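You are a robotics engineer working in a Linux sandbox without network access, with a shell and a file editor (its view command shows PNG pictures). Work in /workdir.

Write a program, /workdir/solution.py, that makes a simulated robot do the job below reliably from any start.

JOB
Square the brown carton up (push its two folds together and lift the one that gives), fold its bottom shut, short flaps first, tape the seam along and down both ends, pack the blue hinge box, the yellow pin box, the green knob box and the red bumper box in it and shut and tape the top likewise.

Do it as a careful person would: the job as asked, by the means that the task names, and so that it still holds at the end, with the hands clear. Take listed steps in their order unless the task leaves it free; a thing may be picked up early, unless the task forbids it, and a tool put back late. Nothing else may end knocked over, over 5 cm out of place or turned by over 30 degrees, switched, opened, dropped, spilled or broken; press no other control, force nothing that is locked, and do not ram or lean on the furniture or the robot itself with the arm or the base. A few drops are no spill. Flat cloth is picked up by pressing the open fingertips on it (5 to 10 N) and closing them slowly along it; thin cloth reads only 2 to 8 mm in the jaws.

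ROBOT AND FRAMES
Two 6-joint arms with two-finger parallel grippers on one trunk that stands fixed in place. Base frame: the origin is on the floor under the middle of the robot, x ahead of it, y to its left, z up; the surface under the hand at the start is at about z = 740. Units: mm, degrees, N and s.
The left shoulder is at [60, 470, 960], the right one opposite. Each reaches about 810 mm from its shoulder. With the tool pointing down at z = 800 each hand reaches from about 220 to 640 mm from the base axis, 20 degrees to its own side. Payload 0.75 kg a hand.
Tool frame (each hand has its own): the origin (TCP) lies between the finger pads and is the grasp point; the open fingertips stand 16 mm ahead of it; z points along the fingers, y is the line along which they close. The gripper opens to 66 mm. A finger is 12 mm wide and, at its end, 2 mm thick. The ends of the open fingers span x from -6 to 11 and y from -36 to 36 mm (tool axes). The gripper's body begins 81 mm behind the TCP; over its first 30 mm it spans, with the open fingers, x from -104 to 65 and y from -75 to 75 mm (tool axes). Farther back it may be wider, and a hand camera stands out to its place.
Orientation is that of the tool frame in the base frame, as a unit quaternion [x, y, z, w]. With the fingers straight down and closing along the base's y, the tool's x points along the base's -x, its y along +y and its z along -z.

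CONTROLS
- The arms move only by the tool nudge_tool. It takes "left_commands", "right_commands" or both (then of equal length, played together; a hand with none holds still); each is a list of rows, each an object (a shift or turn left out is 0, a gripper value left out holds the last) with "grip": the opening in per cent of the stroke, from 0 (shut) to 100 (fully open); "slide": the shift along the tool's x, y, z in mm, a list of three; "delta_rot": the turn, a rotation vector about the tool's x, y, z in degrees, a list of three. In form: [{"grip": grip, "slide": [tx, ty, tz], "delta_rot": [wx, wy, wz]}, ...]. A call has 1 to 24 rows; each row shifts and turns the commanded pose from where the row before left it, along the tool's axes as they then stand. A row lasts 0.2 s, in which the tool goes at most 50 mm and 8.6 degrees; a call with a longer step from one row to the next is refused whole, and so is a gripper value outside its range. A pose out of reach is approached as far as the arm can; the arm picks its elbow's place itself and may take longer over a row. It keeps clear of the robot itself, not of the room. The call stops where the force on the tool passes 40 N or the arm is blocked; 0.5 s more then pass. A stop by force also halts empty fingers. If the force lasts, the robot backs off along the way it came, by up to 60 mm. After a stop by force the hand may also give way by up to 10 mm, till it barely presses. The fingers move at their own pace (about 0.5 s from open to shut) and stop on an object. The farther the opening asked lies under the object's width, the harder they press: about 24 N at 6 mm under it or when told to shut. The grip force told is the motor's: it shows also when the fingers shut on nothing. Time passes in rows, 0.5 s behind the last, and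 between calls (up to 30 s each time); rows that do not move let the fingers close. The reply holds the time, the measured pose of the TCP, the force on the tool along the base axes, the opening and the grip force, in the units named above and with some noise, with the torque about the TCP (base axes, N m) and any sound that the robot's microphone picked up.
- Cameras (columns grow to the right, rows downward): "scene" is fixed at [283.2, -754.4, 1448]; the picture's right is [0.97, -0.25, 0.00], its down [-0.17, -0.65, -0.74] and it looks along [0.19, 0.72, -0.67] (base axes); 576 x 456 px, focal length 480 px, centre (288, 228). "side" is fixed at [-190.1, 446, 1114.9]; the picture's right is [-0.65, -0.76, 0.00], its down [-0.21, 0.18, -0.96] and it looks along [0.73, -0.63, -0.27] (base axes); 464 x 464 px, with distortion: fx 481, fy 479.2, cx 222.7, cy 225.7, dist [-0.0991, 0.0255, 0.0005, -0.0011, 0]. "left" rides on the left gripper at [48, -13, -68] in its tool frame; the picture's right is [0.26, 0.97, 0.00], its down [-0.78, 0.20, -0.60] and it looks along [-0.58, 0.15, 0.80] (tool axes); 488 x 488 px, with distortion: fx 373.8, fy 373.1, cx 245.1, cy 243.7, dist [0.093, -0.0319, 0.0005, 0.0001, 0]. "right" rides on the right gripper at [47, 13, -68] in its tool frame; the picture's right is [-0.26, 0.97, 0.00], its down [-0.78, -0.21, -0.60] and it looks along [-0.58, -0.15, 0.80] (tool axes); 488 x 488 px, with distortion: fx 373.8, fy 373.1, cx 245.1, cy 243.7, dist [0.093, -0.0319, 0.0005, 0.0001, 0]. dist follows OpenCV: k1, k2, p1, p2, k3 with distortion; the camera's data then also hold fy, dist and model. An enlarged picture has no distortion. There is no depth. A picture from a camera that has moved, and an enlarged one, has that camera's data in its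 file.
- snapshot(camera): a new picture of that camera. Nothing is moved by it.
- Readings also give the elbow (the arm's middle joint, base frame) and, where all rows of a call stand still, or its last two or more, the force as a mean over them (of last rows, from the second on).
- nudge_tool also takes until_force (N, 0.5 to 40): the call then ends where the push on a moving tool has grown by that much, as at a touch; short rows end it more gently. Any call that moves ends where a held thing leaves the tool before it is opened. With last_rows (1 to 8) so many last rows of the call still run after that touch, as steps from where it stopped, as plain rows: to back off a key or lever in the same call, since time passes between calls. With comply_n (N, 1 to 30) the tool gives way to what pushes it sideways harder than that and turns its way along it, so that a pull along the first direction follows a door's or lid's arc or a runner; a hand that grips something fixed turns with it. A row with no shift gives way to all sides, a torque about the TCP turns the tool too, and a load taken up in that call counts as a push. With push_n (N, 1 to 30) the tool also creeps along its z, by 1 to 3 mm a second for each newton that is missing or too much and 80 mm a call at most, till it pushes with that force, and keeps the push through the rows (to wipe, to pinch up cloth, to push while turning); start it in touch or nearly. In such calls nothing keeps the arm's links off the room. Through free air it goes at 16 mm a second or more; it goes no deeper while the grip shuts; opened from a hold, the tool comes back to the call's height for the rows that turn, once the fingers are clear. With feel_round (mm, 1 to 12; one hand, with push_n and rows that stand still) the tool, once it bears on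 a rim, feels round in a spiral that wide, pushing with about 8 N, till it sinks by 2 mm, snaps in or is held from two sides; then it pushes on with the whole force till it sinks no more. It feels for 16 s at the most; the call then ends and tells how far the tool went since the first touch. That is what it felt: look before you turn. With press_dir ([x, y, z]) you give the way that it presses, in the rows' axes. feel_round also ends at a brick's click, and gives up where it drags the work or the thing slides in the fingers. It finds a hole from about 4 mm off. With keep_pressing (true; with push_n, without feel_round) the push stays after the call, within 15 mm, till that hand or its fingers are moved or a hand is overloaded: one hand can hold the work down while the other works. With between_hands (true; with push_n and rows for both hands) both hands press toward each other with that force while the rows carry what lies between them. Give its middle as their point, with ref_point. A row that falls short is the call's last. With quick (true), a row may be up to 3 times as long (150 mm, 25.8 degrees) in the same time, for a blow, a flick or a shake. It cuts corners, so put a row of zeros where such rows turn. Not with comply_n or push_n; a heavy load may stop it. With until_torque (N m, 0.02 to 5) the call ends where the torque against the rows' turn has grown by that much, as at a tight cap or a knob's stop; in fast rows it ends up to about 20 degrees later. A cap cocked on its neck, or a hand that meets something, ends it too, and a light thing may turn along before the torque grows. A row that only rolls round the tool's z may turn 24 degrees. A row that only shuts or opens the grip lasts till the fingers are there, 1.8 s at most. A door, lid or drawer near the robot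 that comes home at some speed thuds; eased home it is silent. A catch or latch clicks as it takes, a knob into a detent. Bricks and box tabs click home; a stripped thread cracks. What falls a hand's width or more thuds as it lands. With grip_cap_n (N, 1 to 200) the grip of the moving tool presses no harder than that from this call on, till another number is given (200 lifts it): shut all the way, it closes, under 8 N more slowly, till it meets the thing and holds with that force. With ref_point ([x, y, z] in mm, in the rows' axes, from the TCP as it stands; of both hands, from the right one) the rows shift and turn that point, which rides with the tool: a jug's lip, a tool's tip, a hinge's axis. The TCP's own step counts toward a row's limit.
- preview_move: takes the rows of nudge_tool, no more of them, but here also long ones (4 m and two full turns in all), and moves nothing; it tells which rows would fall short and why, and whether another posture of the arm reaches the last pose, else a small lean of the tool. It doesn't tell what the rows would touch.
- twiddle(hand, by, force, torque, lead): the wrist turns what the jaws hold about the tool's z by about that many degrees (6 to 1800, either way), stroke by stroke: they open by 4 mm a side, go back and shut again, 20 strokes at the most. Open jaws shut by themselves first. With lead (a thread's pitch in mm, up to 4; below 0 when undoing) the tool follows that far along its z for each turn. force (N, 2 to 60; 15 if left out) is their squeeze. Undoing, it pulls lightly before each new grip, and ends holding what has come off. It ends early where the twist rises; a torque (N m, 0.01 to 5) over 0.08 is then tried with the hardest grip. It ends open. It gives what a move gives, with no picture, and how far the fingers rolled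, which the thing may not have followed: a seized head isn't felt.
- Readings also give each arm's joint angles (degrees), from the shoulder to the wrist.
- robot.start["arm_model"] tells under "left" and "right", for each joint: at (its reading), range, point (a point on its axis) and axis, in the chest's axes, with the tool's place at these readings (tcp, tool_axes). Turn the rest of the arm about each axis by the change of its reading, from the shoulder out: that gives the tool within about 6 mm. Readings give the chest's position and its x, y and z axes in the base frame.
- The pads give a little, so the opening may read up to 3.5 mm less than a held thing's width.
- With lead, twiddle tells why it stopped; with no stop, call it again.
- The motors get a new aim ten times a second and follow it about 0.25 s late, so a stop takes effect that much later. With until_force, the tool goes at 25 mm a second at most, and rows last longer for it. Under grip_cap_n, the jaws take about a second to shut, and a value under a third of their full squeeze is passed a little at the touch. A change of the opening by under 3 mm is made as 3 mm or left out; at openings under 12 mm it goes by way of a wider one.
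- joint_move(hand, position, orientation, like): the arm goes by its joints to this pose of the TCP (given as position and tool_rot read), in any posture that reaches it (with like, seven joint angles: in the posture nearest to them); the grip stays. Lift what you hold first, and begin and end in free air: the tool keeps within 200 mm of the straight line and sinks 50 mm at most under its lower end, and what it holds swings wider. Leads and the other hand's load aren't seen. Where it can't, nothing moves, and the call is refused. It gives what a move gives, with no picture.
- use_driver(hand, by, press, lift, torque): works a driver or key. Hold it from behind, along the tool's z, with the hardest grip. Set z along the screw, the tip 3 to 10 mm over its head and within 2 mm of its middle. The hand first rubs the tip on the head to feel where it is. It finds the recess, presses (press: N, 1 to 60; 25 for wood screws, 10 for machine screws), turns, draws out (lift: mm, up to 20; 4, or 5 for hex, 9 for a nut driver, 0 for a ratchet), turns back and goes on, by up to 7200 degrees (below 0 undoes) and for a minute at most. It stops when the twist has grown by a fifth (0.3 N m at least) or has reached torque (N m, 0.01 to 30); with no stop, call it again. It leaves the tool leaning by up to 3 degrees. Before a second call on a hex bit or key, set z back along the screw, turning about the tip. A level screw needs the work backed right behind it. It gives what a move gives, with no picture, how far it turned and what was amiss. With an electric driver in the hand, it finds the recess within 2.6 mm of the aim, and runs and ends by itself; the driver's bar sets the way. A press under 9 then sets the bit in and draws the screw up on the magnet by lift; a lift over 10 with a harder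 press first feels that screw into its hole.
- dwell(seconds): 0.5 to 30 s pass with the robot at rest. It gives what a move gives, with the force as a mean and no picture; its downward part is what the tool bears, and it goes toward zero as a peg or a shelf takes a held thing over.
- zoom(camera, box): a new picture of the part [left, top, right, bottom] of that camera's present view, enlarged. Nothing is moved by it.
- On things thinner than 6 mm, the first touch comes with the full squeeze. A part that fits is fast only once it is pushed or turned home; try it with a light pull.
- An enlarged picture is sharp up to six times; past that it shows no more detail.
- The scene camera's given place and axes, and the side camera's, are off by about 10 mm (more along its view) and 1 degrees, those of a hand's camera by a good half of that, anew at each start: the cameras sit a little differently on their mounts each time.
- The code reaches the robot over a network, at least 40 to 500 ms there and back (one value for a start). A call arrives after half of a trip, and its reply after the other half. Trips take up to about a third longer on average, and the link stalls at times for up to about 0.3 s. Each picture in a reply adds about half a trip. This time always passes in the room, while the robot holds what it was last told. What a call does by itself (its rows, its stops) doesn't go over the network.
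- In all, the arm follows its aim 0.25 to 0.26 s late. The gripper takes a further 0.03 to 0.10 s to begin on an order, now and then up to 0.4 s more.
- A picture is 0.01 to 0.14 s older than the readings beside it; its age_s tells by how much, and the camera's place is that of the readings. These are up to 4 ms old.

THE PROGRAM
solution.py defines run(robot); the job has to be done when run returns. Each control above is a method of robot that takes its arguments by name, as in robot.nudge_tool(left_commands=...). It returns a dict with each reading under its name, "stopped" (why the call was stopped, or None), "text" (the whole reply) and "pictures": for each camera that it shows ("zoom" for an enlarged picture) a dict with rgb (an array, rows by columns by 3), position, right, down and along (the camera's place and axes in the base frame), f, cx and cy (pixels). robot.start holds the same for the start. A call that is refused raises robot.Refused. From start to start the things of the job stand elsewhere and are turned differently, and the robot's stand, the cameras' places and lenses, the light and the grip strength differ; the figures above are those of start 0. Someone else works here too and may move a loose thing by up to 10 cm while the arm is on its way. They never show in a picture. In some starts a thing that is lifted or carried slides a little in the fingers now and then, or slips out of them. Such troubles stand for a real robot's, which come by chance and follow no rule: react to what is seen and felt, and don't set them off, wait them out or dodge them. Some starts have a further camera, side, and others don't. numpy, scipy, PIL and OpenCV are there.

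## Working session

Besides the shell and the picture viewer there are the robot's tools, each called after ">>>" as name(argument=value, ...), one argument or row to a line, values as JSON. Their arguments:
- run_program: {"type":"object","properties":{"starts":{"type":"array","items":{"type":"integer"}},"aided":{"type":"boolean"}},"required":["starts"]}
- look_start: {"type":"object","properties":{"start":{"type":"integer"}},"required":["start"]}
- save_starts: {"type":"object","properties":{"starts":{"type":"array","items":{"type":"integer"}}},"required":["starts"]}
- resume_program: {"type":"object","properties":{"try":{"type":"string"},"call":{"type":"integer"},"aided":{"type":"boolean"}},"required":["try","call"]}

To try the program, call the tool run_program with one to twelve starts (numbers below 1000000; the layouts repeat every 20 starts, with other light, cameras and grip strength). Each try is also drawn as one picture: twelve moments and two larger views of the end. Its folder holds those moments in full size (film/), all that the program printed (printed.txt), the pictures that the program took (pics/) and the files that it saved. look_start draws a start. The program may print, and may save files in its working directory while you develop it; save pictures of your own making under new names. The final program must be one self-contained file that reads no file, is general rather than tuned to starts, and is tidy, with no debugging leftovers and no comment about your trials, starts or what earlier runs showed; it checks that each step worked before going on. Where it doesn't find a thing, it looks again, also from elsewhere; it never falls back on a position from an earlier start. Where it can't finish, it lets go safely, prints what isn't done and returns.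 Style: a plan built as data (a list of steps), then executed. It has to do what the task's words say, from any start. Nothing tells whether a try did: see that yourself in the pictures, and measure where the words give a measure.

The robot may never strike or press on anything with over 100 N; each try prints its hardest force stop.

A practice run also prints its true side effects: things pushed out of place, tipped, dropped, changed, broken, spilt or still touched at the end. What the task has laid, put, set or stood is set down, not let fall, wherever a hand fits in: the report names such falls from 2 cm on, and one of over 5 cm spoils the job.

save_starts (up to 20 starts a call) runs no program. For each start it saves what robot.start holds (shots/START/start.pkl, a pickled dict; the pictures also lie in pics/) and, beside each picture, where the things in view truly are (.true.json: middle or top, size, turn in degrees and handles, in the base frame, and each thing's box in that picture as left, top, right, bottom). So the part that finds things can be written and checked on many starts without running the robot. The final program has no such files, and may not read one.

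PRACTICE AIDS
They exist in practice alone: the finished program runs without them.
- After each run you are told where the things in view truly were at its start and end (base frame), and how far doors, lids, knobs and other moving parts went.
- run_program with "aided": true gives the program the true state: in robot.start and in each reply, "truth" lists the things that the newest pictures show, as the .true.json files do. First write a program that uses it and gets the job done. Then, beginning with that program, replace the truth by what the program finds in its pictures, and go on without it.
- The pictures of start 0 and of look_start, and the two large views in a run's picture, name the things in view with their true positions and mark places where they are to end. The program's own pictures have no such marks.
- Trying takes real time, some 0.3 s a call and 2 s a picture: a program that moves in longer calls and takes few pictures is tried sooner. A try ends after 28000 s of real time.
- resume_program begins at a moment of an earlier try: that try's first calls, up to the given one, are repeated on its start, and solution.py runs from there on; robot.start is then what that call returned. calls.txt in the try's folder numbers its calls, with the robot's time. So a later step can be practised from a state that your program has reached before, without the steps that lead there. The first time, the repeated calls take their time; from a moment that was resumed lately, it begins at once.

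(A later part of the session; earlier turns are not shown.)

```bash
cd /workdir; cat src/35_fit.py src/40_see.py
```

```text
# ---------------------------------------------------------------- fitting shapes to pictures

CORNERS = np.array(list(product((-1, 1), repeat=3)))
# Colours, as the logarithms of red to green and of green to blue.
TINTS = {"brown": (0.24, 0.42), "grey": (0.02, 0.0), "red": (0.68, 0.14), "yellow": (0.24, 1.1),
         "green": (-0.25, 0.27), "blue": (-0.25, -0.18)}
EDGES = [(i, j) for j in range(8) for i in range(j) if np.abs(CORNERS[i] - CORNERS[j]).sum() == 2]


def corners(solids):
    return np.vstack([pose(half * CORNERS) for pose, half in solids])


def edges(solids):
    return corners(solids).reshape(-1, 8, 3)[:, EDGES].reshape(-1, 2, 3)


def behind(eye, points, solids):
    """Which of the points a cuboid hides from the eye."""
    hidden = np.zeros(len(points), bool)
    for pose, half in solids:
        start, ways = pose.inv()(eye), (points - eye) @ pose.R + 1e-9
        a, b = (-half - start) / ways, (half - start) / ways
        enter, leave = np.minimum(a, b).max(1), np.maximum(a, b).min(1)
        hidden |= (enter < leave) & (leave > 0) & (enter < 1 - 1.5 / np.linalg.norm(ways, axis=1))
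    return hidden


def behind_balls(eye, points, centres, radii):
    ways, length = unit(points - eye), np.linalg.norm(points - eye, axis=1, keepdims=True)
    along = np.clip(ways @ (centres - eye).T, 0, length)
    return (np.linalg.norm(eye + along[..., None] * ways[:, None] - centres, axis=-1) < radii).any(1)


def strength(step):
    """From 0 to 1, how plainly a step of the three colour channels shows an edge."""
    size = np.linalg.norm(step, axis=-1)
    return size / (size + 0.07)


def on_lines(lines, shares):
    return lines[:, :1] + shares[..., None] * (lines[:, 1:] - lines[:, :1])


def normals_of(pixels):
    return unit(pixels[..., -1, :] - pixels[..., 0, :] + 1e-9)[..., ::-1] * (1, -1)


class Picture:
    """A view made ready for fitting things to it."""
    BEARINGS = 12   # of the edges that the coarse search tells apart

    def __init__(self, view):
        self.view, self.eye = view, view.pose.p
        red, green, blue = cv2.split(np.log(cv2.GaussianBlur(view.rgb.astype(np.float32), (0, 0), 0.8) + 14))
        self.colours = np.dstack([(red + green + blue) / 3, 2 * (red - green), green - blue])
        self.tints = np.argmin([np.hypot(red - green - a, green - blue - b) for a, b in TINTS.values()], axis=0)

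    def shows(self, points, solids=()):
        return (self.view.inside(self.view.pixels(points)) & ~behind(self.eye, points, solids)
                & ~behind_balls(self.eye, points, *self.view.robot))

    def painted(self, points, tint):
        """Whether the picture has this tint where the points show."""
        pixels = self.view.pixels(points)
        inside = self.view.inside(pixels)
        columns, rows = np.moveaxis((pixels * inside[..., None]).round().astype(int), -1, 0)
        return inside & (self.tints[rows, columns] == list(TINTS).index(tint))

    def redness(self, points):
        return sample(self.colours[..., 1], self.view.pixels(points))

    def pieces(self, thing, length=26):
        """A thing's lines, cut into pieces of so many pixels: the number of each one's line, and shares along it."""
        lines = thing.lines()
        ends = self.view.pixels(lines)
        counts = np.clip(np.round(np.linalg.norm(ends[:, 1] - ends[:, 0], axis=-1) / length + 0.2), 0, 20).astype(int)
        line = np.repeat(np.arange(len(lines)), counts)
        before = np.arange(len(line)) - np.searchsorted(line, line)
        return line, (before[:, None] + np.linspace(0.06, 0.94, 8)) / counts[line, None]

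    def shown_pieces(self, thing):
        line, shares = self.pieces(thing)
        shown = self.shows(on_lines(thing.lines()[line], shares[:, [0, 3, 7]]).reshape(-1, 3), thing.body())
        return line[shown.reshape(-1, 3).all(1)], shares[shown.reshape(-1, 3).all(1)]

    def profiles(self, pixels, reach):
        """For each piece, how much an edge stands out at each half pixel to its side."""
        offsets, normals = np.arange(-reach - 8, reach + 8.1, 0.5), normals_of(pixels)[:, None, None]
        sides = [cv2.remap(self.colours, np.float32(pixels[:, None] + (offsets[:, None, None] + side) * normals
                                                    ).reshape(len(pixels), -1, 2),
                           None, cv2.INTER_LINEAR, borderMode=cv2.BORDER_REPLICATE) for side in (1, -1)]
        plain = strength((sides[0] - sides[1]).reshape(len(pixels), len(offsets), -1, 3).mean(2))
        gain = gaussian_filter1d(plain, reach / 4, axis=1) - gaussian_filter1d(plain, 12 + reach, axis=1)
        return gain * (np.abs(offsets) <= reach)

    def quality(self, thing, reach=3):
        """How well a thing's lines lie on the picture's edges; about 0.2 where it truly is."""
        line, shares = self.shown_pieces(thing)
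        if len(line) < 6:
            return 0.0
        gain = self.profiles(self.view.pixels(on_lines(thing.lines()[line], shares)), reach)
        spots = thing.spots()[self.shows(thing.spots())]
        paint = self.painted(spots, thing.tint).sum() / (len(spots) + 0.1)
        return gain[:, gain.shape[1] // 2].sum() / (len(line) + 10) * min(1, paint / 0.35)

    def fit(self, first, reaches=(24, 12, 6, 3)):
        """The thing, moved a little so that its lines lie best on the picture's edges."""
        spread = first.spread()
        state, random = np.zeros(len(spread)), np.random.default_rng(0)
        for reach in reaches:
            line, shares = self.shown_pieces(first.moved(state))
            if len(line) < 6:
                break
            pixels, *others = [self.view.pixels(on_lines(first.moved(state + step).lines()[line], shares))
                               for step in [0, *np.diag(spread / 50)]]
            slopes = 50 * ((others - pixels).mean(2) * normals_of(pixels)).sum(-1)
            gain, mean = self.profiles(pixels, reach), np.zeros(len(spread))
            cover = np.linalg.inv(np.eye(len(spread)) + 4 * len(spread) * slopes @ slopes.T / len(line) / reach ** 2)
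            for _ in range(9):
                tries = random.multivariate_normal(mean, cover, 900)
                at = np.clip(np.round(2 * tries @ slopes) + gain.shape[1] // 2, 0, gain.shape[1] - 1).astype(int)
                scores = gain[np.arange(len(line)), at].sum(1) - 0.12 * ((tries + state / spread) ** 2).sum(1)
                best = tries[np.argsort(-scores)[:60]]
                mean, cover = best.mean(0), 0.2 * cover + np.cov(best.T)
            state = state + mean * spread
        return first.moved(state)

    @cached_property
    def edge_maps(self):
        """At half size, for each bearing: how much an edge that faces that way stands out near each pixel."""
        small, maps = cv2.resize(self.colours, None, fx=0.5, fy=0.5, interpolation=cv2.INTER_AREA), []
        x, y = np.meshgrid(np.arange(-7, 8), np.arange(-7, 8))
        for bearing in np.arange(self.BEARINGS) * 180 / self.BEARINGS:
            across, along = x * cos(bearing) + y * sin(bearing), y * cos(bearing) - x * sin(bearing)
            kernel = across * np.exp(-across ** 2 / 1.5 - along ** 2 / 25)
            plain = cv2.dilate(strength(cv2.filter2D(small, -1, 1.5 * kernel / np.abs(kernel).sum())), np.ones((3, 3)))
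            maps.append(cv2.GaussianBlur(plain, (0, 0), 1.2) - cv2.GaussianBlur(plain, (0, 0), 8))
        return np.array(maps)

    def search(self, thing, reach, turns, count=4):
        """The thing at the places on its level, within reach, where it is likeliest to be."""
        steps, found = np.arange(-reach, reach + 1, 6), []
        for angle in turns:
            shifts = np.array(list(product(steps, steps, [0])))
            turned = thing.moved(vec(0, 0, 0, 0, 0, angle))
            paint = self.painted(turned.spots() + shifts[:, None], thing.tint).mean(1)
            shifts, paint = shifts[paint > 0.3], np.minimum(paint[paint > 0.3], 0.6)
            if not len(shifts):
                continue
            middle = shifts.mean(0)
            there = turned.moved(np.r_[middle, 0, 0, 0])
            line, shares = self.pieces(there, 36)
            points = on_lines(there.lines()[line], shares[:, 3:5])
            points = points[~behind(self.eye, points[:, 0], there.body())]
            normals = normals_of(self.view.pixels(points))
            bearings = np.round(atan2(normals[:, 1], normals[:, 0]) * self.BEARINGS / 180).astype(int) % self.BEARINGS
            pixels = self.view.pixels(points[:, 0] - middle + shifts[:, None])
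            inside = self.view.inside(pixels)
            columns, rows = np.moveaxis((pixels / 2 * inside[..., None]).astype(int), -1, 0)
            scores = (self.edge_maps[bearings, rows, columns] * inside).sum(1) / (inside.sum(1) + len(points) / 3 + 1)
            found += [(scores[i] * paint[i], np.r_[shifts[i], 0, 0, angle]) for i in np.argsort(-scores * paint)[:12]]
        kept = []
        for _, six in sorted(found, key=lambda pair: -pair[0]):
            if len(kept) < count and all(norm(six - other) > 16 for other in kept):
                kept.append(six)
        return [thing.moved(six) for six in kept]

    def locate(self, thing, reach, turns):
        """The thing where it fits the picture best; where it was expected wins a close call."""
        fits = [self.bend(self.fit(thing))] + [self.fit(start) for start in self.search(thing, reach, turns)]
        best = max(fits, key=lambda fit: self.quality(fit) + 0.01 * (fit is fits[0]))
        return self.polish(best if best is fits[0] else self.bend(best))

    def bend(self, thing):
        """Try each of the thing's hinges through its whole range."""
        for hinge in thing.hinges():
            bent = self.fit(max(thing.bent(hinge), key=lambda other: self.quality(other, 6)), (8, 3))
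            if self.quality(bent) > self.quality(thing) + 0.012:
                thing = bent
        return thing

    def polish(self, thing):
        """Edges that run close together can hold a fit, so it is also tried from a little to each side."""
        starts = [thing.moved(np.r_[shift, 0, 0, 0]) for shift in (0 * X, 4 * X, -4 * X, 4 * Y, -4 * Y)]
        return max([thing] + [self.fit(start, (5, 3)) for start in starts], key=self.quality)


# ---------------------------------------------------------------- looking

def viewpoints(rig, hand, points, distance, but):
    """Postures from which a hand's camera has a free view of these points, the handiest first."""
    arm, target, postures, costs = rig.arms[hand], points.mean(0), [], []
    for bearing, slope, roll in product(range(0, 360, 30), (50, 65, 80), range(0, 360, 45)):
        along = -rz(bearing) @ ry(-slope) @ X
        camera = Pose(target - distance * along, axes(along, y=-Z) @ rz(roll) @ rx(-9))
        for room, q in arm.ways([camera @ arm.camera.inv()]):
            if room > 8 and abs(q[4]) > 15:
                postures.append(q)
                costs.append(np.abs(q - rig.joints(hand)) @ (2, 1, 1, 0.5, 0.5, 0.4) + 3 * abs(slope - 65))
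    found, solids, other = [], rig.solids(but), rig.balls(OTHER[hand])
    for q, cost, room in zip(postures, costs, rig.clearance(hand, postures) if postures else []):
        if room > 35:
            eye = (arm.tool(q) @ arm.camera).p
            found.append((cost + 1000 * (behind_balls(eye, points, *other) | behind(eye, points, solids)).mean(), q))
    return [q for _, q in sorted(found, key=lambda pair: pair[0])]


def look_at(rig, hand, points, eyes, but=(), distance=280):
    """A picture of these points, taken well away from the `eyes` so far, or None if there is no such place."""
    distance = max(distance, 2.1 * np.linalg.norm(points - points.mean(0), axis=1).max())
    if rig.width(hand) < 60:
        rig.grip(hand, 66)
    for q in viewpoints(rig, hand, points, distance, but):
        eye = (rig.arms[hand].tool(q) @ rig.arms[hand].camera).p
        if all(norm(eye - other) > distance / 3 for other in eyes):
            eyes.append(eye)
            rig.go(hand, q)
            rig.wait()
            return Picture(rig.look(hand))
    return None


def recognise(picture, thing, around=None):
    """Update a thing from a picture; it is sought near where it was, or widely around a spot. True if seen."""
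    if around is None:
        found = picture.locate(thing, 114, range(-30, 31, 5))
    else:
        found = picture.locate(thing.moved(np.r_[(around - thing.pose.p)[:2], 0, 0, 0, 0]), 240, thing.turns)
    if picture.quality(found) < thing.plain:
        return False
    vars(thing).update(vars(found))
    thing.rest()
    return True


def find(job, things, hands=HANDS):
    """Look over the table, part by part and from new sides each round, till all these things are seen."""
    rig = job.rig
    parts = [(hand, vec(450, y, TABLE), []) for hand, y in (("left", 130), ("right", -220), ("right", -560))]
    for _, (hand, spot, eyes) in product(range(3), parts):
        picture = hand in hands and look_at(rig, hand, spot + CORNERS * (160, 160, 0), eyes)
        if picture:
            things = [thing for thing in things if not recognise(picture, thing, spot)]
            if hand == "left":
                rig.park(hand)
        if not things:
            return
    raise Failed(f"the {things[0].name} is nowhere to be seen")


def see(job, thing, hand="right"):
    """Look at a thing till a picture bears out what is known of it; returns its pose."""
    eyes = []
    for attempt in range(5):
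        expected = thing.lines()
        picture = look_at(job.rig, hand, corners(thing.solids()), eyes, but=(thing.name,))
        if picture and recognise(picture, thing):
            if np.linalg.norm(thing.lines() - expected, axis=-1).max() < 35:
                return thing.pose
        elif attempt == 2:
            find(job, [thing], [h for h in HANDS if h == hand or job.rig.parked(h)])
            eyes = []
    raise Failed(f"the {thing.name} is not to be seen as it should be")


def glance(job, thing, hand):
    """Look at a thing from close by, where the hand is; True if it is still about where it was."""
    picture = Picture(job.rig.look(hand))
    starts = [thing.moved(np.r_[shift, 0, 0, 0]) for shift in [0 * X, *CORNERS * (4, 4, 6)]]
    found = picture.polish(max((picture.fit(start) for start in starts), key=picture.quality))
    if picture.quality(found) < thing.plain or max(found.pose.gap(thing.pose)) > 14:
        return False
    thing.pose = placed(*found.pose.p, found.pose.yaw)
    return True


def take(job, hand, thing, choose, opening, squeeze):
    """Grip a thing from above, with a last look on the way down, since it may have been moved meanwhile.

    `choose()` gives the tool's pose on the thing and the poses that are to follow; the former is returned.
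    """
    rig = job.rig
    for _ in range(5):
        see(job, thing, hand)
        grasp, onward = choose()
        rig.grip(hand, opening, grip_cap_n=200)
        rig.travel(hand, thing.pose @ grasp + 90 * Z, thing.pose @ grasp, *onward)
        rig.move(hand, thing.pose @ grasp + 45 * Z, step=20)
        rig.settle([hand], 1.2)
        rig.wait()
        if glance(job, thing, hand):
            rig.move(hand, thing.pose @ grasp + 30 * Z, thing.pose @ grasp, step=10)
            note(job, "at the thing")
            if abs(rig.grip(hand, 0, grip_cap_n=squeeze) - thing.breadth) < 5:
                del rig.blocks[thing.name]
                return grasp
            rig.grip(hand, opening, grip_cap_n=200)
        rig.move(hand, rig.aimed(hand) + 70 * Z, step=20)
    raise Failed(f"the {hand} hand does not get hold of the {thing.name}")


def table_height(spots):
    """The level at which most of the spots on the table lie."""
    levels = spots[(np.abs(spots - (600, -230, TABLE)) < (330, 550, 12)).all(1), 2]
    if len(levels) < 20:
        return TABLE
    near = np.abs(levels - levels[:, None]) < 1.5
    return levels[near[near.sum(1).argmax()]].mean()


def standing_board(spots):
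    """The room that the instruction board takes, from the spots that were matched above the table."""
    spots = spots[(spots[:, 2] > TABLE + 70) & (np.abs(spots - (700, -230, 900)) < (400, 600, 250)).all(1)]
    if len(spots) < 30:
        return Thing(Pose())
    for _ in range(5):
        middle, (_, _, R) = spots.mean(0), np.linalg.svd(spots - spots.mean(0), full_matrices=False)
        off = np.abs((spots - middle) @ R[2])
        spots = spots[off < max(8, 2 * off.mean())]
    R = axes(R[2], x=-Z)
    low, high = np.percentile((spots - middle) @ R, (0.5, 99.5), axis=0)
    return Thing(Pose(middle, R), cuboid(low - (35, 35, 6), high + (130, 35, 6)))


def fit_hold(job, view):
    """How the gun lies in the fingers, or None if it is not seen there; its springy twist is not kept."""
    tool = Pose(R=Gun.GRASP.R)
    view.pose, view.robot = tool @ job.rig.arms["right"].camera, (np.zeros((0, 3)), np.zeros(0))
    picture, was = Picture(view), Handle(tool @ job.hold @ Pose(Gun.GRASP.p))
    random, best = np.random.default_rng(0), was
    for width in (0.2, 0.5, 1, 1, 1.4):
        starts = [was.moved(width * random.normal(size=6) * (7, 0, 3, 0, 9, 0) + (0, 0, 0, -roll * twist, 0, twist))
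                  for twist in np.linspace(-14, 14, 9) for roll in (0, 0.8)]
        best = max([best] + [picture.fit(start, (24, 10, 4)) for start in starts], key=picture.quality)
        best = picture.fit(best, (6, 3))
        if picture.quality(best) > 0.21:
            break
    if picture.quality(best) < Handle.plain:
        return None
    roll, pivot, twist = turn_of(best.pose.R)
    if np.hypot(roll, twist) < 6:
        job.hold = tool.inv() @ Pose(best.pose.p * (1, 0, 1), ry(pivot)) @ Pose(-Gun.GRASP.p)
    return tool.inv() @ best.pose @ Pose(-Gun.GRASP.p)


def see_roller(job):
    """Look at the gun in the hand; returns where its roller is, from the middle of the carton's shut end."""
    gun = fit_hold(job, job.rig.look("right"))
    if gun is None:
        raise Failed("the tape gun has slipped")
    return (job.carton.pose.inv() @ job.rig.pose("right") @ gun)(Gun.ROLLER) - Carton.LID * Z
```

```bash
cd /workdir; cat src/50_erect.py src/55_shut.py
```

```text
# ---------------------------------------------------------------- squaring and moving the carton

def fingertip(point, along, camera, finger=0, width=66.0):
    """The tool's pose with the end of its fingers (finger 1 or -1: of that one alone) at a point."""
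    R = axes(along, x=camera)
    return Pose(point - R @ vec(3, finger * (width / 2 + 1), 16), R)


def down(heading, pitch):
    return unit(heading) * cos(pitch) - Z * sin(pitch)


def at_level(point, z):
    return vec(point[0], point[1], z)


def slide_flat(job, goal):
    """Press two fingertips on the flat carton and slide it."""
    rig, carton = job.rig, job.carton
    start, end = [pose @ fingertip(-6.5 * Y, Y, Z) for pose in (carton.pose, carton.pose.toward(goal, 1.08))]
    pull = unit(end.p - start.p) * min(4, norm(end.p - start.p) / 8) - 8 * Z
    rig.travel("right", start + 50 * Z, start, end)
    rig.move("right", start + 10 * Z)
    rig.move("right", start, start.pushing(-8 * Z), step=5)
    rig.move("right", start.toward(end, 0.15).pushing(pull), end.pushing(pull), step=15, swing=3)
    rig.move("right", end, end + 50 * Z, step=15)
    carton.pose = goal


def turn_flat(job, angle):
    """Push one end of the flat carton's near edge, so that it turns by about this angle."""
    rig, pose = job.rig, job.carton.pose
    end, front = -np.sign(angle), pose.R[:, 2]
    edge = at_level(pose(vec(170 * end, 0, Carton.RIM + 6)), TABLE + 1)
    touches = [fingertip(edge, down(front, pitch), camera * front) for pitch in (90, 75) for camera in (1, -1)]
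    stroke = (3 - 185 * sin(abs(angle))) * front
    touch = max(touches, key=lambda t: min(20, rig.ease("right", [t + 12 * front, t + stroke], but=("carton", "table"))))
    rig.grip("right", 0)
    rig.travel("right", touch + 12 * front + 50 * Z, touch, touch + stroke)
    rig.move("right", touch + 12 * front, (touch + stroke).pushing(-front), step=8)
    rig.move("right", touch + stroke + 10 * front, touch + stroke + 10 * front + 50 * Z, step=15)
    job.carton.pose = pose.turned(angle * Z, pose(-30 * X))


def bring_flat(job, goal):
    """Bring the flat carton to where both hands reach its folds."""
    for _ in range(8):
        pose = see(job, job.carton)
        angle, roomy = wrap(goal.yaw - pose.yaw), goal.p + 42 * X
        if abs(angle) <= 3.5 and norm(goal.p - pose.p) < 10:
            return
        if abs(angle) <= 3.5 or abs(angle) < 5 and norm(goal.p - pose.p) > 25:
            slide_flat(job, goal)
        elif norm((roomy - pose.p) / (22 + 2.5 * max(0, 14 - abs(angle)), 45, 45)) < 1:
            turn_flat(job, angle)
        else:
            slide_flat(job, Pose(roomy, pose.toward(goal, 0.2).R))
    raise Failed("the flat carton does not slide into place")


class Folds:
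    """The two hands at the flat carton's folds, as the angle between its walls opens from 2 degrees."""

    def __init__(self, job):
        self.rig, pose = job.rig, job.carton.pose
        self.left, _, self.front = pose.R.T
        self.hinge = at_level(pose.p, TABLE) + self.left * (Carton.HALF_LENGTH + Carton.HALF_WIDTH * sin(job.carton.skew))
        self.raised = dict.fromkeys(HANDS, 0.0)   # how much too high each hand feels the table

    def low_fold(self, angle):
        """It is pushed to the right as the carton opens, to where both hands can clamp the tube."""
        return self.hinge - self.left * np.interp(angle, (25, 70), (0, 100))

    def high_fold(self, angle):
        return (self.low_fold(angle) + (Carton.CARD + 2 * Carton.HALF_WIDTH * sin(angle)) * Z
                - 2 * (Carton.HALF_LENGTH + Carton.HALF_WIDTH * cos(angle)) * self.left)

    def stop(self, angle, out=0.0, up=0.0):
        up = up + self.raised["left"] + np.interp(angle, (20, 45), (2.5, 7))
        point = self.low_fold(angle) + (1 + out) * self.left + up * Z
        return fingertip(point, down(-self.left, np.interp(angle, (40, 70), (66, 42))), self.front, 1, 2)

    def lift(self, angle, out=0.0, up=0.0):
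        point = self.high_fold(angle) - out * self.left + (self.raised["right"] + up) * Z
        return fingertip(point, down(self.left, 70), self.front, -1)

    def feel_table(self):
        """The folds only give where they are pushed within 2 mm of their creases."""
        rig, height = self.rig, self.high_fold(2)[2] - TABLE - 0.4

        def touch(up):
            return {"left": self.stop(2, 12, up - 1.7), "right": self.lift(2, 14, up - height)}

        rig.grip("left", 0)
        rig.travel("left", touch(60)["left"], self.stop(2), self.stop(97))
        rig.travel("right", touch(60)["right"], self.lift(2), self.lift(90), self.lift(134))
        rig.move_both({h: [pose] for h, pose in touch(10).items()}, step=15)
        rig.move_both({h: [pose, pose.pushing(-6 * Z)] for h, pose in touch(-2).items()}, step=4)
        note(self.job, "touch firm")
        rig.move_both({h: [pose.pushing(-3 * Z)] for h, pose in touch(-1).items()}, step=4)
        note(self.job, "touch light")
        self.raised = {h: rig.pose(h).p[2] - pose.p[2] for h, pose in touch(0).items()}

    def squeeze(self, angles, forces):
        paths = {"left": [], "right": []}
        for angle, force in zip(angles, forces):
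            push = (force * unit(self.low_fold(angle) + Carton.CARD * Z - self.high_fold(angle))
                    - np.interp(angle, (70, 90), (0, 3)) * Z)
            press = np.interp(angle, (20, 45), (4, 1))
            paths["left"].append(self.stop(angle).pushing(-(push @ self.left) * self.left - press * Z))
            paths["right"].append(self.lift(angle).pushing(push))
        self.rig.move_both(paths, step=6)

    def span(self):
        return norm(self.rig.pose("left")(vec(3, 2, 16)) - self.rig.pose("right")(vec(3, -34, 16)))

    def open(self, angle, force):
        """Squeeze and lift; True if the folds came as much nearer to each other as they must."""
        self.rig.move_both({"left": [self.stop(angle, 10).pushing(-3 * Z)], "right": [self.lift(angle, 10)]}, step=5)
        self.rig.settle(["right"], 0.8)
        self.squeeze((angle, angle), (4, force))
        before = self.span()
        angles = np.linspace(angle, max(angle + 5, 36), 8)[1:]
        forces = np.interp(angles, (12, 25, 50), (force, 10, 7))
        self.squeeze(angles, forces)
        nearer = np.diff([norm(self.high_fold(a) - self.low_fold(a)) for a in (angles[-1], angle)])[0]
        note(self.job, f"opening: nearer {before - self.span():.1f} of {nearer:.1f} raised {np.array(list(self.raised.values()))}")
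        if abs(before - self.span() - nearer) < 10:
            return True
        self.squeeze(np.r_[angles[::-1], angle], np.r_[forces[::-1], 0])
        self.rig.move_both({"left": [self.stop(angle, 10), self.stop(angle, 10, 60)],
                            "right": [self.lift(angle, 10), self.lift(angle, 10, 60)]}, step=15)
        return False

    def overbend(self, until):
        """The walls spring back by some 45 degrees, so they are held that far past square for a while."""
        rig, left = self.rig, self.left
        self.squeeze((42, 48, 55, 62, 70, 80, 90, 97), [7.5] + [7] * 7)
        rig.move("right", self.lift(97).pushing(2 * left - 8 * Z))
        rig.move("left", self.stop(97, 10), self.stop(97, 40, 60), self.stop(97, 150, 150))
        rig.move("right", *[self.lift(a).pushing(np.interp(a, (97, 125), (2, 0)) * left
                                                 - np.interp(a, (97, 125), (8, 5)) * Z)
                            for a in np.linspace(97, until, 9)], step=10)
        rig.wait(4)
        note(self.job, "overbent")
        rig.move("right", *[self.lift(a).pushing(-np.interp(a, (88, 135), (0, 5)) * Z) for a in np.linspace(until, 88, 10)],
                 self.lift(88, 30, 10), self.lift(88, 100, 60), step=10)


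def square_up(job, place):
    """Push the two folds together, lift the right one and bend the walls past square."""
    carton = job.carton
    for higher, force in ((0, 18), (-2, 22), (2, 22), (0, 26)):
        bring_flat(job, place)
        folds = Folds(job)
        folds.job = job
        folds.feel_table()
        folds.raised["right"] += higher
        if folds.open(90 - carton.skew, force):
            break
        job.rig.park("left")
    else:
        raise Failed("the carton does not open")
    folds.overbend(134)
    carton.pose = Pose(folds.low_fold(90) - Carton.HALF_LENGTH * folds.left + Carton.FLANK * Z, carton.pose.R)
    carton.skew = 0.0
    see(job, job.carton)
    if abs(carton.skew) > 15:
        raise Failed("the carton does not stay square")


def clamp(pose, hand, at, roll, pitch, gap=0.0, force=0.0):
    """A hand's two fingertips on its end wall, at (y, z); with no roll they lie across the tube."""
    inward = -SIDE[hand] * X
    R = rx(roll) @ axes(down(inward, pitch), x=-Z)
    end = vec(3 - 5 * np.clip(pitch / 12, -1, 1), 0, 16)
    return (pose @ Pose(vec(0, *at) - (Carton.END + gap) * inward - R @ end, R)).pushing(force * pose.R @ inward)


def carry(job, path, at, rolls, pitches, force, width):
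    """Clamp the carton between the two hands and take it through these poses."""
    rig = job.rig

    def hands(*stations):
        return {h: [clamp(path[i], h, at, roll, pitches[i], gap, push) + up * Z for i, gap, push, up in stations]
                for h, roll in zip(HANDS, rolls)}

    before, after = hands((0, 20, 0, 30), (0, 20, 0, 0)), hands((-1, 22, 0, 0), (-1, 25, 0, 60))
    held = hands(*[(i, 0, force, 0) for i in range(len(path))])
    for hand in HANDS:
        rig.grip(hand, width)
        rig.travel(hand, *before[hand], *held[hand], *after[hand])
    rig.move_both(before)
    rig.move_both(hands((0, 0, 0, 0), (0, 0, force, 0)), step=5)
    note(job, "tips clamped")
    for i in range(1, len(path) - 1):
        rig.move_both({h: [poses[i]] for h, poses in held.items()}, step=12, swing=4)
        if i in (2, 3, 5): note(job, f"tips {i}")
    rig.move_both(hands((-1, 0, force, -1), (-1, 0, 0, 0), (-1, 22, 0, 0)), step=4)
    rig.move_both(after)
    job.carton.pose = path[-1]


def stand_up(job, goal):
    """Stand the open tube on its top flaps."""
    start = job.carton.pose
    swung = [Pose((start + 85 * Z).toward(goal + 35 * Z, share).p, start.toward(goal, share).R)
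             for share in (0.2, 0.5, 0.8, 1)]
    path = [start, start + 40 * Z, *swung, goal + 8 * Z, goal]
    carry(job, path, (-22, 0), (0, 180), np.zeros(len(path)), 6, 66)
    job.rig.park("left")
    see(job, job.carton)


def drag(job, goal):
    """Pinch the standing near flap and drag the carton to its place."""
    rig, carton = job.rig, job.carton
    for _ in range(3):
        shift, twist = carton.pose.gap(Pose(at_level(goal.p, carton.pose.p[2]), goal.R))
        if shift < 12 and twist < 4:
            return
        path = [carton.pose.toward(Pose(at_level(goal.p, carton.pose.p[2]), goal.R), s) for s in np.linspace(0, 1, 7)]
        pinches = [Pose((0, Carton.FLANK - Carton.CARD / 2, Carton.RIM - 8), axes(-Z, x=s * X)) for s in (1, -1)]
        pinch = max(pinches, key=lambda pinch: rig.arms["right"].room([pose @ pinch for pose in path]))
        poses = [pose @ pinch for pose in path]
        rig.grip("right", 40)
        rig.travel("right", poses[0] + 60 * Z, *poses)
        rig.move("right", poses[0], step=12)
        rig.grip("right", 0, grip_cap_n=14)
        note(job, "pinched")
        rig.move("right", *[pose + 2 * Z for pose in poses], poses[-1], step=10, swing=4)
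        rig.grip("right", 40, grip_cap_n=200)
        rig.move("right", poses[-1] + 60 * Z, step=15)
        carton.pose = path[-1]
        see(job, job.carton)
    raise Failed("the carton does not follow the hand")


def tip_over(job, goal):
    """Lay the carton, shut end up, on its far wall, so that its open end faces the robot.

    The hands roll the way that it would swing by itself, and their fingers stay on the walls if it does.
    """
    carton = job.carton
    start = carton.pose
    swung = [placed(*(start.p + share * (goal.p - start.p))[:2], TABLE + height,
                    start.yaw + min(1, 1.6 * share) * wrap(goal.yaw - start.yaw), roll)
             for share, height, roll in ((0.1, 156, 12), (0.35, 180, 35), (0.6, 184, 60), (0.8, 152, 80), (1, 112, 90))]
    path = [start, *swung, goal @ Pose(R=rx(180))]
    carry(job, path, (46, 14), (-40, -30), (18, 15, 5, 0, 6, 12, 12), 14, 34)
    carton.pose, carton.upper, carton.lower, carton.taped = goal, np.zeros(4), 90.0, False
    job.rig.park("left")
    see(job, job.carton)


def raise_up(job, goal):
    """Pinch the lying carton's upper flap and roll the carton onto its bottom."""
    rig, carton = job.rig, job.carton
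    start, ways = carton.pose, []
    for camera, slant, bend in product((1, -1), (0, 20, 40, -20), (0, 15)):
        poses = []
        for share in np.linspace(0, 1, 9):
            tilt = 90 * (1 - share)
            pose = placed(*(start.p + share * (goal.p - start.p))[:2],
                          TABLE + Carton.FLANK * sin(tilt) + (Carton.LID + 1.6) * cos(tilt),
                          start.yaw + share * wrap(goal.yaw - start.yaw), -tilt)
            crease = Pose((0, Carton.CARD / 2 - Carton.FLANK, Carton.LONG_CREASE), rx(bend * (1 - share)))
            poses.append(pose @ crease @ Pose(76 * Z, ry(-slant) @ axes(-Z, x=camera * X)))
        room = rig.ease("right", [poses[0].back(40), *poses], but=("carton",))
        ways.append((min(25, room) - 0.1 * (bend + abs(slant)), poses))
    poses = max(ways, key=lambda way: way[0])[1]
    rig.grip("right", 66)
    rig.travel("right", poses[0].back(40), *poses)
    rig.move("right", poses[0], step=10)
    rig.grip("right", 0, grip_cap_n=20)
    note(job, "pinched")
    rig.move("right", *poses[1:], step=12, swing=4)
    rig.grip("right", 40, grip_cap_n=200)
    rig.move("right", poses[-1].back(60), step=15)
    carton.pose = goal
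    see(job, job.carton)


# ---------------------------------------------------------------- folding an end shut

def on_flap(side, angle, radius, gap=0.0):
    """A point on an upper flap's outer face, in the carton's frame, and that face's normal."""
    out = (X, Y, -X, -Y)[side]
    reach, crease = (Carton.FLANK, Carton.LONG_CREASE) if side % 2 else (Carton.END, Carton.SHORT_CREASE)
    normal, along = out * cos(angle) + Z * sin(angle), Z * cos(angle) - out * sin(angle)
    return (reach - Carton.CARD / 2) * out + crease * Z + radius * along + (2 + gap) * normal, normal


def fold_short_flaps(job):
    """Both hands bend the short flaps far past flat, since the card springs back."""
    rig, carton = job.rig, job.carton

    def push(hand, angle, force=0.0, gap=0.0):
        side = Carton.LEFT if hand == "left" else Carton.RIGHT
        point, normal = on_flap(side, angle, np.interp(angle, (0, 90), (65, 55)), gap)
        along = down(-SIDE[hand] * X, np.interp(angle, (0, 135), (40, 64)))
        return (carton.pose @ fingertip(point, along, Z)).pushing(-force * carton.pose.R @ normal)

    paths = {h: [push(h, 0, 0, 25)] + [push(h, a, 4 * min(1, a / 50)) for a in np.linspace(0, 124, 14)] for h in HANDS}
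    for hand in HANDS:
        rig.grip(hand, 0)
        rig.travel(hand, *paths[hand])
    rig.move_both(paths, step=8)
    rig.wait(4)
    note(job, "overbent")
    rig.move_both({h: [push(h, 105), push(h, 85), push(h, 60), push(h, 60).back(90)] for h in HANDS}, step=12)
    carton.upper[[Carton.LEFT, Carton.RIGHT]] = 75
    rig.park("left")
    see(job, job.carton)
    if carton.upper[[Carton.LEFT, Carton.RIGHT]].min() < 55:
        raise Failed("a short flap does not stay folded")


def wedge(job, z):
    """The right hand, fingers down, between the short flaps' edges and beside the far flap's sweep."""
    def pose(z, twist):
        return job.carton.pose @ fingertip(vec(0, 38, z), -Z, rz(twist) @ -Y)

    room = job.rig.arms["right"].room
    return pose(z, max(range(-12, 13, 2), key=lambda t: min(5, room([pose(175, t), pose(20, t)])) - abs(t) / 20))


def wedge_short_flaps(job):
    """The right hand's jaws open between the short flaps' edges and take them down flat."""
    rig = job.rig
    angle = job.carton.upper[[Carton.LEFT, Carton.RIGHT]].mean()
    depth = 2 + (Carton.END - Carton.CARD / 2 - Carton.FLAP * sin(angle) - 34.5) / 0.445   # the fingers taper
    entry, end = Carton.SHORT_CREASE + Carton.FLAP * cos(angle) - depth, Carton.SHORT_CREASE - 2 - depth
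    rig.grip("right", 36)
    rig.travel("right", wedge(job, 175), wedge(job, 20))
    rig.move("right", wedge(job, 100))
    rig.settle(["right"], 1.5)
    rig.move("right", wedge(job, entry), step=10)
    rig.grip("right", 66)
    rig.move("right", *[wedge(job, z).pushing(-3 * Z) for z in (min(entry, end + 9), end)], step=5)
    rig.grip("right", rig.width("right") + 3)
    job.carton.upper[[Carton.LEFT, Carton.RIGHT]] = 90
    note(job, "wedged")


CRADLE = axes((-0.71, 0.36, -0.6), y=vec(0, 0.857, 0.515))   # one finger on the far flap, one beside the far wall
UPPER_TIP, LOWER_TIP = vec(3, 34, 16), vec(3, -34, 16)


def far_radius(angle):
    """The finger starts near the flap's edge and slides inward, so that the other one clears the wall."""
    return np.interp(angle, (20, 55, 85), (72, 61, 55))


def push_far(pose, angle, force=0.0, gap=0.0, inward=0.0):
    point, _ = on_flap(Carton.FAR, angle, far_radius(angle), gap)
    _, normal = on_flap(Carton.FAR, angle - np.interp(angle, (10, 30, 75, 90), (0, 6, 6, 0)), 0)
    return (pose @ Pose(point + 55 * X - CRADLE @ UPPER_TIP, CRADLE)).pushing(pose.R @ (inward * Y - force * normal))


def push_near(pose, angle, force=0.0, gap=0.0):
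    point, _ = on_flap(Carton.NEAR, angle, np.interp(angle, (35, 90), (75, 53)), gap)
    _, normal = on_flap(Carton.NEAR, min(90, angle + 18), 0)
    return (pose @ fingertip(point - 45 * X, -Z, X, -1)).pushing(-force * pose.R @ normal)


def hold_seam(pose, up=0.0, force=0.0, x=45.0):
    """The left hand's open fingers, one on each long flap."""
    return (pose @ fingertip(vec(x, 0, Carton.LID + up), down(-X, 40), Z)).pushing(-force * Z)


def flap_angle(side, tip):
    """How far a long flap is folded that a fingertip (in the carton's frame) lies on."""
    return atan2(Carton.FLANK - tip[1] * (1 if side == Carton.NEAR else -1), tip[2] - Carton.LONG_CREASE)


def fold_far_flap(job):
    """The left hand folds the far flap, while the right hand keeps the carton from sliding."""
    rig, pose = job.rig, job.carton.pose
    rig.grip("left", 66)
    rig.travel("left", push_far(pose, 0, gap=25), *[push_far(pose, a) for a in np.linspace(0, 90, 7)])
    rig.move("left", push_far(pose, 0), step=8)
    angle, torque = 0.0, 460.0
    for _ in range(14):
        goal = min(angle + 12, 88)
        rig.move("left", *[push_far(pose, a, torque / far_radius(a) * min(1, a / 10))
                           for a in np.linspace(angle, goal, 4)[1:]], step=7)
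        angle = max(0, flap_angle(Carton.FAR, pose.inv()(rig.pose("left")(UPPER_TIP))))
        note(job, f"goal {goal:.0f} felt {angle:.0f} torque {torque:.0f} tip {pose.inv()(rig.pose('left')(UPPER_TIP))}")
        if angle >= 80:
            break
        torque = np.clip(torque + np.clip((goal - angle - 1) * 12, -60, 90), 250, 850)
    else:
        raise Failed("the far flap does not fold")
    rig.move("left", push_far(pose, 90, 12, inward=1), step=6)
    rig.grip("right", 40)
    rig.move("right", wedge(job, 55), wedge(job, 175), step=15)
    note(job, "wedge out", "right")
    job.carton.upper[Carton.FAR] = 90
    see(job, job.carton)
    job.carton.pose = pose


def fold_near_flap(job):
    """The right hand folds the near flap against the left hand, which then holds both down."""
    rig, carton = job.rig, job.carton
    first = carton.pose

    def felt():   # the left hand's lower finger lies on the far wall
        carton.pose = first + first.R[:, 1] * (first.inv()(rig.pose("left")(LOWER_TIP))[1] + Carton.FLANK + 2)
        return carton.pose

    pose = felt()
    rig.grip("right", 66)
    rig.travel("right", push_near(pose, 0, gap=22) + 50 * Z, *[push_near(pose, a) for a in np.linspace(0, 90, 7)])
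    rig.move("right", push_near(pose, 0, gap=22), push_near(pose, 0), step=10)
    angle, force = 0.0, 6.0
    for _ in range(12):
        goal = min(angle + 15, 90)
        path = [push_near(pose, a, force * min(1, a / 10)) for a in np.linspace(angle, goal, 4)[1:]]
        rig.move_both({"right": path,
                       "left": [push_far(first, 90, 12, inward=1.5 - p.force @ first.R[:, 1]) for p in path]}, step=7)
        pose = felt()
        angle = max(0, flap_angle(Carton.NEAR, pose.inv()(rig.pose("right")(LOWER_TIP))))
        note(job, f"goal {goal:.0f} felt {angle:.0f} force {force:.1f}")
        if angle >= 80:
            break
        force = np.clip(force + np.clip((goal - angle - 3) * 0.1, -1, 1), 5, 11)
    else:
        raise Failed("the near flap does not fold")
    rig.move_both({"right": [push_near(pose, 90, 16)], "left": [push_far(first, 90, 9, inward=1)]}, step=5)
    pose, carton.upper[Carton.NEAR] = felt(), 90
    rig.move("left", push_far(pose, 90), *[push_far(pose, 90, gap=gap) - 20 * pose.R[:, 1] for gap in (25, 60)], step=10)
    note(job, "left off")
    rig.travel("left", hold_seam(pose, 35, x=50), hold_seam(pose))
    rig.move("left", hold_seam(pose, 8), hold_seam(pose), hold_seam(pose, force=18), step=6)
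    rig.move("right", push_near(pose, 90), push_near(pose, 90, gap=50), step=10)
    see(job, job.carton)
    if max(carton.pose.inv()(rig.pose("left")([UPPER_TIP, LOWER_TIP]))[:, 2]) > Carton.LID + 14:
        raise Failed("the long flaps do not lie flat")
```

```bash
cd /workdir; cat src/60_tape.py src/65_pack.py src/90_plan.py
```

```text
# ---------------------------------------------------------------- taping

TAIL = 45.0   # how far the tape goes down each end
CLIMB, PLUMB, DESCENT = -12.0, 10.0, 60.0   # the gun's lean on the first end, on the seam and on the last end


def gun_over(carton, x, up, lean):
    """The gun's pose with its roller over the seam's line, so far above the shut end."""
    R = ry(lean) @ np.column_stack([-Z, -X, Y])
    return carton @ Pose(vec(x, 0, Carton.LID + up) - R @ Gun.ROLLER, R)


def gun_ways(job, lying):
    """The tool's poses that raise the lying gun on its head, and those that carry it to the carton."""
    grasp, ways = job.hold.inv(), []
    over = gun_over(job.carton.pose, -175, -52, CLIMB)(grasp.p)
    for swing in (100, 70, 40, -100, -70):
        rising = []
        for angle in (0, 10, 20, 30, 40, 48, 55, 62, 70):
            pose = lying.turned(lying.R[:, 1] * angle, lying(vec(153, 0, -Gun.HEIGHT)))
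            pose = pose + (lying(grasp.p) - pose(grasp.p)) * (1, 1, 0)
            rising.append(pose.turned(Z * swing * angle / 70, pose(grasp.p)) @ grasp)
        first, last = lying.yaw + swing, job.carton.pose.yaw + 90 - 360 * (swing < 0)
        carried = [Pose(rising[-1].p + 60 * Z + share * (over - rising[-1].p - 60 * Z),
                        axes(rz(first + (last - first) * (0.1 + 0.9 * share)) @ X, x=-Z) @ grasp.R)
                   for share in np.linspace(0, 1, 7)]
        ways.append((job.rig.arms["right"].room(rising + carried), rising, carried))
    return max(ways, key=lambda way: way[0])[1:]


def take_gun(job):
    rig, gun = job.rig, job.gun
    job.hold = Gun.GRASP.inv()
    take(job, "right", gun, lambda: (Gun.GRASP, sum(gun_ways(job, gun.pose), [])), 50, 200)
    gun.rest()
    job.gun_home = job.gun_home or gun.pose
    rising, carried = gun_ways(job, gun.pose)
    rig.wait()
    see_roller(job)
    rig.load["right"] = (2.0, np.zeros(3))
    rig.move("right", *rising[1:], step=12, swing=4)
    see_roller(job)
    rig.load["right"] = (Gun.WEIGHT, job.hold(Gun.BALANCE))
    rig.held["right"] = [np.c_[job.hold(Gun.BALLS[:, :3]), Gun.BALLS[:, 3]]]
    rig.move("right", *carried, step=20, swing=6)
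    see_roller(job)


def roll(job, x, up, lean, along=0.0, press=0.0):
    """The tool's pose that has the roller at a place, pushing along the seam and down.

    The gun twists between the soft pads, so the hand turns past it by as much.
    """
    pose = job.carton.pose
    gun, force = gun_over(pose, x, up, lean), pose.R @ vec(along, 0, -press)
    tool = gun @ job.hold.inv()
    job.rig.point["right"] = job.hold(Gun.ROLLER)
    torque = np.cross(gun(Gun.ROLLER) - tool.p, force) + np.cross(gun(Gun.BALANCE) - tool.p, Gun.WEIGHT * Z)
    return tool.turned(gun.R[:, 2] * (torque @ gun.R[:, 2]) / 120, tool.p).pushing(force)


def pin(pose, up=0.0, force=0.0, along=0.0):
    """The left hand's shut fingers on the far flap, out of the gun's way."""
    tool = fingertip(vec(80, -66, Carton.LID + up), down(rz(-55) @ -X, 30), Z)
    return (pose @ tool).pushing(pose.R @ vec(along, 0, -force))


def tape_first_end(job):
    """Roll up the right end wall."""
    rig, carton, wall = job.rig, job.carton, -Carton.END - Gun.ROLLER_RADIUS
    holding = rig.aimed("left").pushing(-24 * Z)
    for force in (5.5, 7.5, 9):
        rig.move("right", roll(job, wall - 15, -TAIL, CLIMB), step=8)
        rig.settle(["right"], 1.5)
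        rig.heard()
        rig.move_both({"right": [roll(job, wall, -TAIL, CLIMB), roll(job, wall, -TAIL, CLIMB, force)],
                       "left": [holding, holding.pushing(holding.force - 3 * carton.pose.R[:, 0])]}, step=3)
        rig.move("right", roll(job, wall, 10 - TAIL, CLIMB, force), step=5)
        x, _, up = see_roller(job)
        taken = "rip" in rig.heard()
        if taken:
            rig.move("right", roll(job, wall, 8 - TAIL - up, CLIMB, force), step=6)
            note(job, "wall top", "right")
        carton.pose = carton.pose @ Pose(max(0, x - wall) * X)   # it may slide under the push
        if taken:
            break
        rig.move_both({"right": [roll(job, wall - 15, 10 - TAIL, CLIMB)], "left": [holding]}, step=8)
    else:
        raise Failed("the tape does not take on the first end")
    way = ((-138, 4, CLIMB), (-139, 25, CLIMB), (-130, 35, 0), (-112, 30, PLUMB))
    rig.move_both({"right": [roll(job, *place) for place in way], "left": [holding] * 4}, step=8)


def roll_along(job, x):
    job.rig.move("right", roll(job, x, Gun.ROLLER_RADIUS, PLUMB, 0.5, 9), step=8)
    return norm((see_roller(job) - (x, 0, Gun.ROLLER_RADIUS)) / (20, 25, 9)) < 1


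def tape_seam(job):
    """Roll along the seam; once the tape holds the flaps, the left hand makes way."""
    rig, pose = job.rig, job.carton.pose
    for x in (-112, -102):
        rig.move("right", roll(job, x, 30, PLUMB), step=8)
        see_roller(job)
        rig.move("right", roll(job, x, 24, PLUMB))
        rig.settle(["right"], 1.5)
        rig.move("right", roll(job, x, Gun.ROLLER_RADIUS, PLUMB), step=4)
        if roll_along(job, x + 2):
            break
        rig.move("right", roll(job, -139, 10, PLUMB), roll(job, -139, 30, PLUMB), step=8)
    if not roll_along(job, -45) or "rip" not in rig.heard():
        raise Failed("the tape does not take on the seam")
    holding = rig.aimed("left")
    rig.move("left", holding.pushing(0 * Z), holding + 25 * Z, step=8)
    note(job, "left off", "left")
    rig.grip("left", 0)
    rig.travel("left", pin(pose, 30), pin(pose))
    rig.move("left", pin(pose, 5), pin(pose), pin(pose, force=14), step=6)
    if not all(roll_along(job, x) and "rip" in rig.heard() for x in (30, 112)):
        raise Failed("the roller leaves the seam")
    note(job, "rolled", "left")


def tape_last_end(job):
    """Roll down the left end wall and tilt the blade into the tape."""
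    rig, carton, pose = job.rig, job.carton, job.carton.pose
    rig.move("right", *[roll(job, *place) for place in ((114, 14, PLUMB), (124, 28, 15), (150, 24, 35), (158, -16, DESCENT))],
             step=10, swing=5)
    see_roller(job)
    aim = -16
    rig.move_both({"right": [roll(job, 130, aim, DESCENT), roll(job, 130, aim, DESCENT, -5.5)],
                   "left": [pin(pose, force=18), pin(pose, force=22, along=3)]}, step=4)
    for _ in range(3):
        x, _, up = see_roller(job)
        if up < 4 - TAIL:
            break
        aim -= up + TAIL
        rig.move("right", roll(job, 130, aim, DESCENT, -5.5), step=6)
    if "rip" not in rig.heard():
        raise Failed("the tape does not take on the last end")
    carton.pose = pose @ Pose((x - Carton.END - Gun.ROLLER_RADIUS) * X)
    for x, lean in ((138, 32), (138, 24), (134, 20)):
        rig.move("right", roll(job, x, -TAIL, lean, -4), step=6, swing=3)
        note(job, "cut", "right")
        if "snap" in rig.heard():
            break
    else:
        raise Failed("the blade does not cut the tape")
    rig.move_both({"right": [roll(job, 146, -TAIL, 30), roll(job, 180, 8 - TAIL, 25), roll(job, 180, 40, 10)],
                   "left": [pin(pose, force=12)] * 3}, step=15)
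    rig.move("left", pin(pose), pin(pose, 40), step=10)
    carton.taped = True
    rig.park("left")


def put_gun_back(job):
    rig = job.rig
    rig.move("right", roll(job, 100, 50, 0), roll(job, -100, 50, CLIMB), roll(job, -175, 50, CLIMB))
    see_roller(job)
    rising, carried = gun_ways(job, job.gun_home)
    rig.move("right", *carried[::-1], step=25, swing=6)
    rig.point["right"] = np.zeros(3)
    rig.move("right", rising[-1] + 15 * Z, rising[-1], step=10)
    rig.load["right"], rig.held["right"] = (2.0, np.zeros(3)), []
    rig.move("right", *rising[::-1], step=12, swing=4)
    rig.load["right"] = (0.0, np.zeros(3))
    rig.move("right", rising[0])
    note(job, "down", "right")
    rig.grip("right", 50)
    rig.move("right", rising[0].back(90), step=15)
    job.hold, job.gun.pose, rig.blocks[Gun.name] = None, job.gun_home, job.gun
    shift, twist = see(job, job.gun).gap(job.gun_home)
    note(job, f"gun back {shift:.0f} mm {twist:.0f} deg")


def tape_shows(picture, carton, points):
    """Whether most of these points of the seam's line are redder than the card on both sides."""
    middle, *sides = [picture.redness(carton.pose(points + y * Y)) for y in (0, 40, -40)]
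    return (middle > np.max(sides, 0) + 0.08).mean() > 0.7


def check_tape(job):
    """Look at both ends; the tape has to show along the seam and down each of them."""
    carton = job.carton
    for hand in ("right", "left"):
        end = SIDE[hand] * (Carton.END - 0.7)
        seam = np.linspace((0, 0, Carton.LID), (0.9 * end, 0, Carton.LID), 8)
        tail = np.linspace((end, 0, Carton.LID - 12), (end, 0, Carton.LID - 32), 5)
        eyes = []
        for _ in range(3):
            picture = look_at(job.rig, hand, carton.pose(np.vstack([seam[::2], tail])), eyes, distance=380)
            if picture and recognise(picture, carton) and all(tape_shows(picture, carton, p) for p in (seam, tail)):
                break
        else:
            raise Failed(f"the tape does not show at the {hand} end")
    job.rig.park("left")


# ---------------------------------------------------------------- packing

RELAY = vec(222, -62, 0)   # beside the carton's left end, where both hands reach


def box_grasp(box, camera, lean):
    return fingertip((box.size[2] - 17) * Z, ry(lean) @ -Z, camera * X)


def take_box(job, hand, box, heading, lift, way, grasps):
    """Grip a box so that the hand can lift it and take it along this way; returns the tool's poses for that."""
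    def choose():
        if box.pose.R[:, 0] @ heading < 0:
            box.pose = box.pose @ Pose(R=rz(180))
        ways = [(grasp, [pose @ grasp for pose in (box.pose, box.pose + lift * Z, *way)]) for grasp in grasps]
        return max(ways, key=lambda way: min(20, job.rig.arms[hand].room(way[1])))

    grasp = take(job, hand, box, choose, min(66, box.breadth + 18), 14)
    return [pose @ grasp for pose in (box.pose + lift * Z, *way)]


def fetch_box(job, name):
    """The left hand brings a box to where the right one can take it."""
    rig, box = job.rig, job.boxes[name]
    spot = Pose(at_level(job.carton.pose(RELAY), TABLE - 1), job.carton.pose.R)
    poses = take_box(job, "left", box, Y, 65, [spot + 75 * Z, spot + 20 * Z, spot],
                     [box_grasp(box, 1, lean) for lean in (15, 25, 35)])
    rig.move("left", *poses[:-1], step=25)
    rig.move("left", poses[-1], step=6)
    note(job, "set down")
    rig.grip("left", box.breadth + 16, grip_cap_n=200)
    rig.move("left", poses[-1] + 80 * Z)
    box.pose, rig.blocks[name] = spot, box
    rig.park("left")


def pack_box(job, name):
    rig, box, carton = job.rig, job.boxes[name], job.carton.pose
    (x, y), tilt = box.seat, 14 * np.sign(box.seat[1])   # tilted, so that the hand clears the long flaps

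    def inside(y, up, tilt=0.0):
        return carton @ Pose((x, y, Carton.FLOOR - 1.5 + up + box.breadth / 2 * abs(sin(tilt))), rx(tilt))

    way = [inside(0, 208), inside(0, 123), inside(0, 65), inside(y, 47, tilt), inside(y, 0, tilt)]
    poses = take_box(job, "right", box, carton.R[:, 0], 215, way, [box_grasp(box, -1, -11 * np.sign(x))])
    rig.move("right", *poses[:3])
    rig.settle(["right"], 1.5)
    rig.move("right", *poses[3:], step=10, swing=4)
    note(job, "set down")
    rig.grip("right", box.breadth + 8, grip_cap_n=200)
    rig.move("right", *poses[:0:-1], step=15, swing=5)
    box.pose = carton @ Pose((x, y, Carton.FLOOR))
    note(job, "out")


# ---------------------------------------------------------------- the plan

class Job:
    """What the steps know and hand on."""

    def __init__(self, robot):
        self.rig = Rig(robot)
        self.carton = Carton(placed(0, 0, TABLE + 6.5, 90, -90), Carton.FLAT)
        self.gun = Gun(Pose((TABLE + Gun.HEIGHT) * Z))
        self.gun_home = None   # where the gun lay
        self.hold = None       # the gun's pose in the right tool's frame, while it is held
        self.boxes = {name: Box(name, *facts) for name, *facts in BOXES}
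        self.rig.blocks.update(FURNITURE)


def get_ready(job):
    rig = job.rig
    for hand in HANDS:
        rig.jump(hand, rig.PARKED[hand])
    views = survey(rig)
    pairs = match_views(views)
    if min(fit_joint_zeros(rig, views, pairs).values()) < 100:
        raise Failed("the hand cameras see too little to set the arms by")
    spots = matched_spots(views, pairs)
    lift = (TABLE - table_height(spots)) * Z
    rig.shift(lift)
    note(job, f"lift {lift[2]:.1f}")
    rig.blocks["board"] = standing_board(spots + lift)
    things = [job.carton, job.gun, *job.boxes.values()]
    find(job, things)
    rig.blocks.update({thing.name: thing for thing in things})


def look_at_carton(job):
    see(job, job.carton)


def shut_and_tape(end):
    return [(f"hold the {end}'s short flaps flat", wedge_short_flaps),
            (f"fold the {end}'s far flap", fold_far_flap),
            (f"fold the {end}'s near flap", fold_near_flap),
            ("take the tape gun", take_gun),
            (f"tape the {end}'s first end", tape_first_end),
            (f"tape the {end}'s seam", tape_seam),
            (f"tape the {end}'s last end", tape_last_end),
            ("put the tape gun back", put_gun_back),
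            (f"check the {end}'s tape", check_tape)]


FLAT_PLACE = placed(381, -245, TABLE + 6.5, 90, -90)
PLAN = [
    ("set the arms and find the things", get_ready),
    ("slide the flat carton within reach", bring_flat, FLAT_PLACE),
    ("square the carton up", square_up, FLAT_PLACE),
    ("stand it bottom up", stand_up, placed(385, -170, TABLE + Carton.RIM, 90)),
    ("fold the bottom's short flaps", fold_short_flaps),
    ("turn the carton for taping", drag, placed(385, -185, 0, 130)),
    *shut_and_tape("bottom"),
    ("lay the carton on its side", tip_over, placed(440, -230, TABLE + Carton.FLANK, 105, -90)),
    ("stand it on its bottom", raise_up, placed(394, -203, TABLE + Carton.LID, 130)),
    ("bring the carton into place", drag, placed(398, -203, 0, 130)),
    *[step for name, *_ in BOXES for step in ((f"fetch the {name}", fetch_box, name),
                                              (f"pack the {name}", pack_box, name))],
    ("look at the packed carton", look_at_carton),
    ("fold the top's short flaps", fold_short_flaps),
    *shut_and_tape("top"),
]
```

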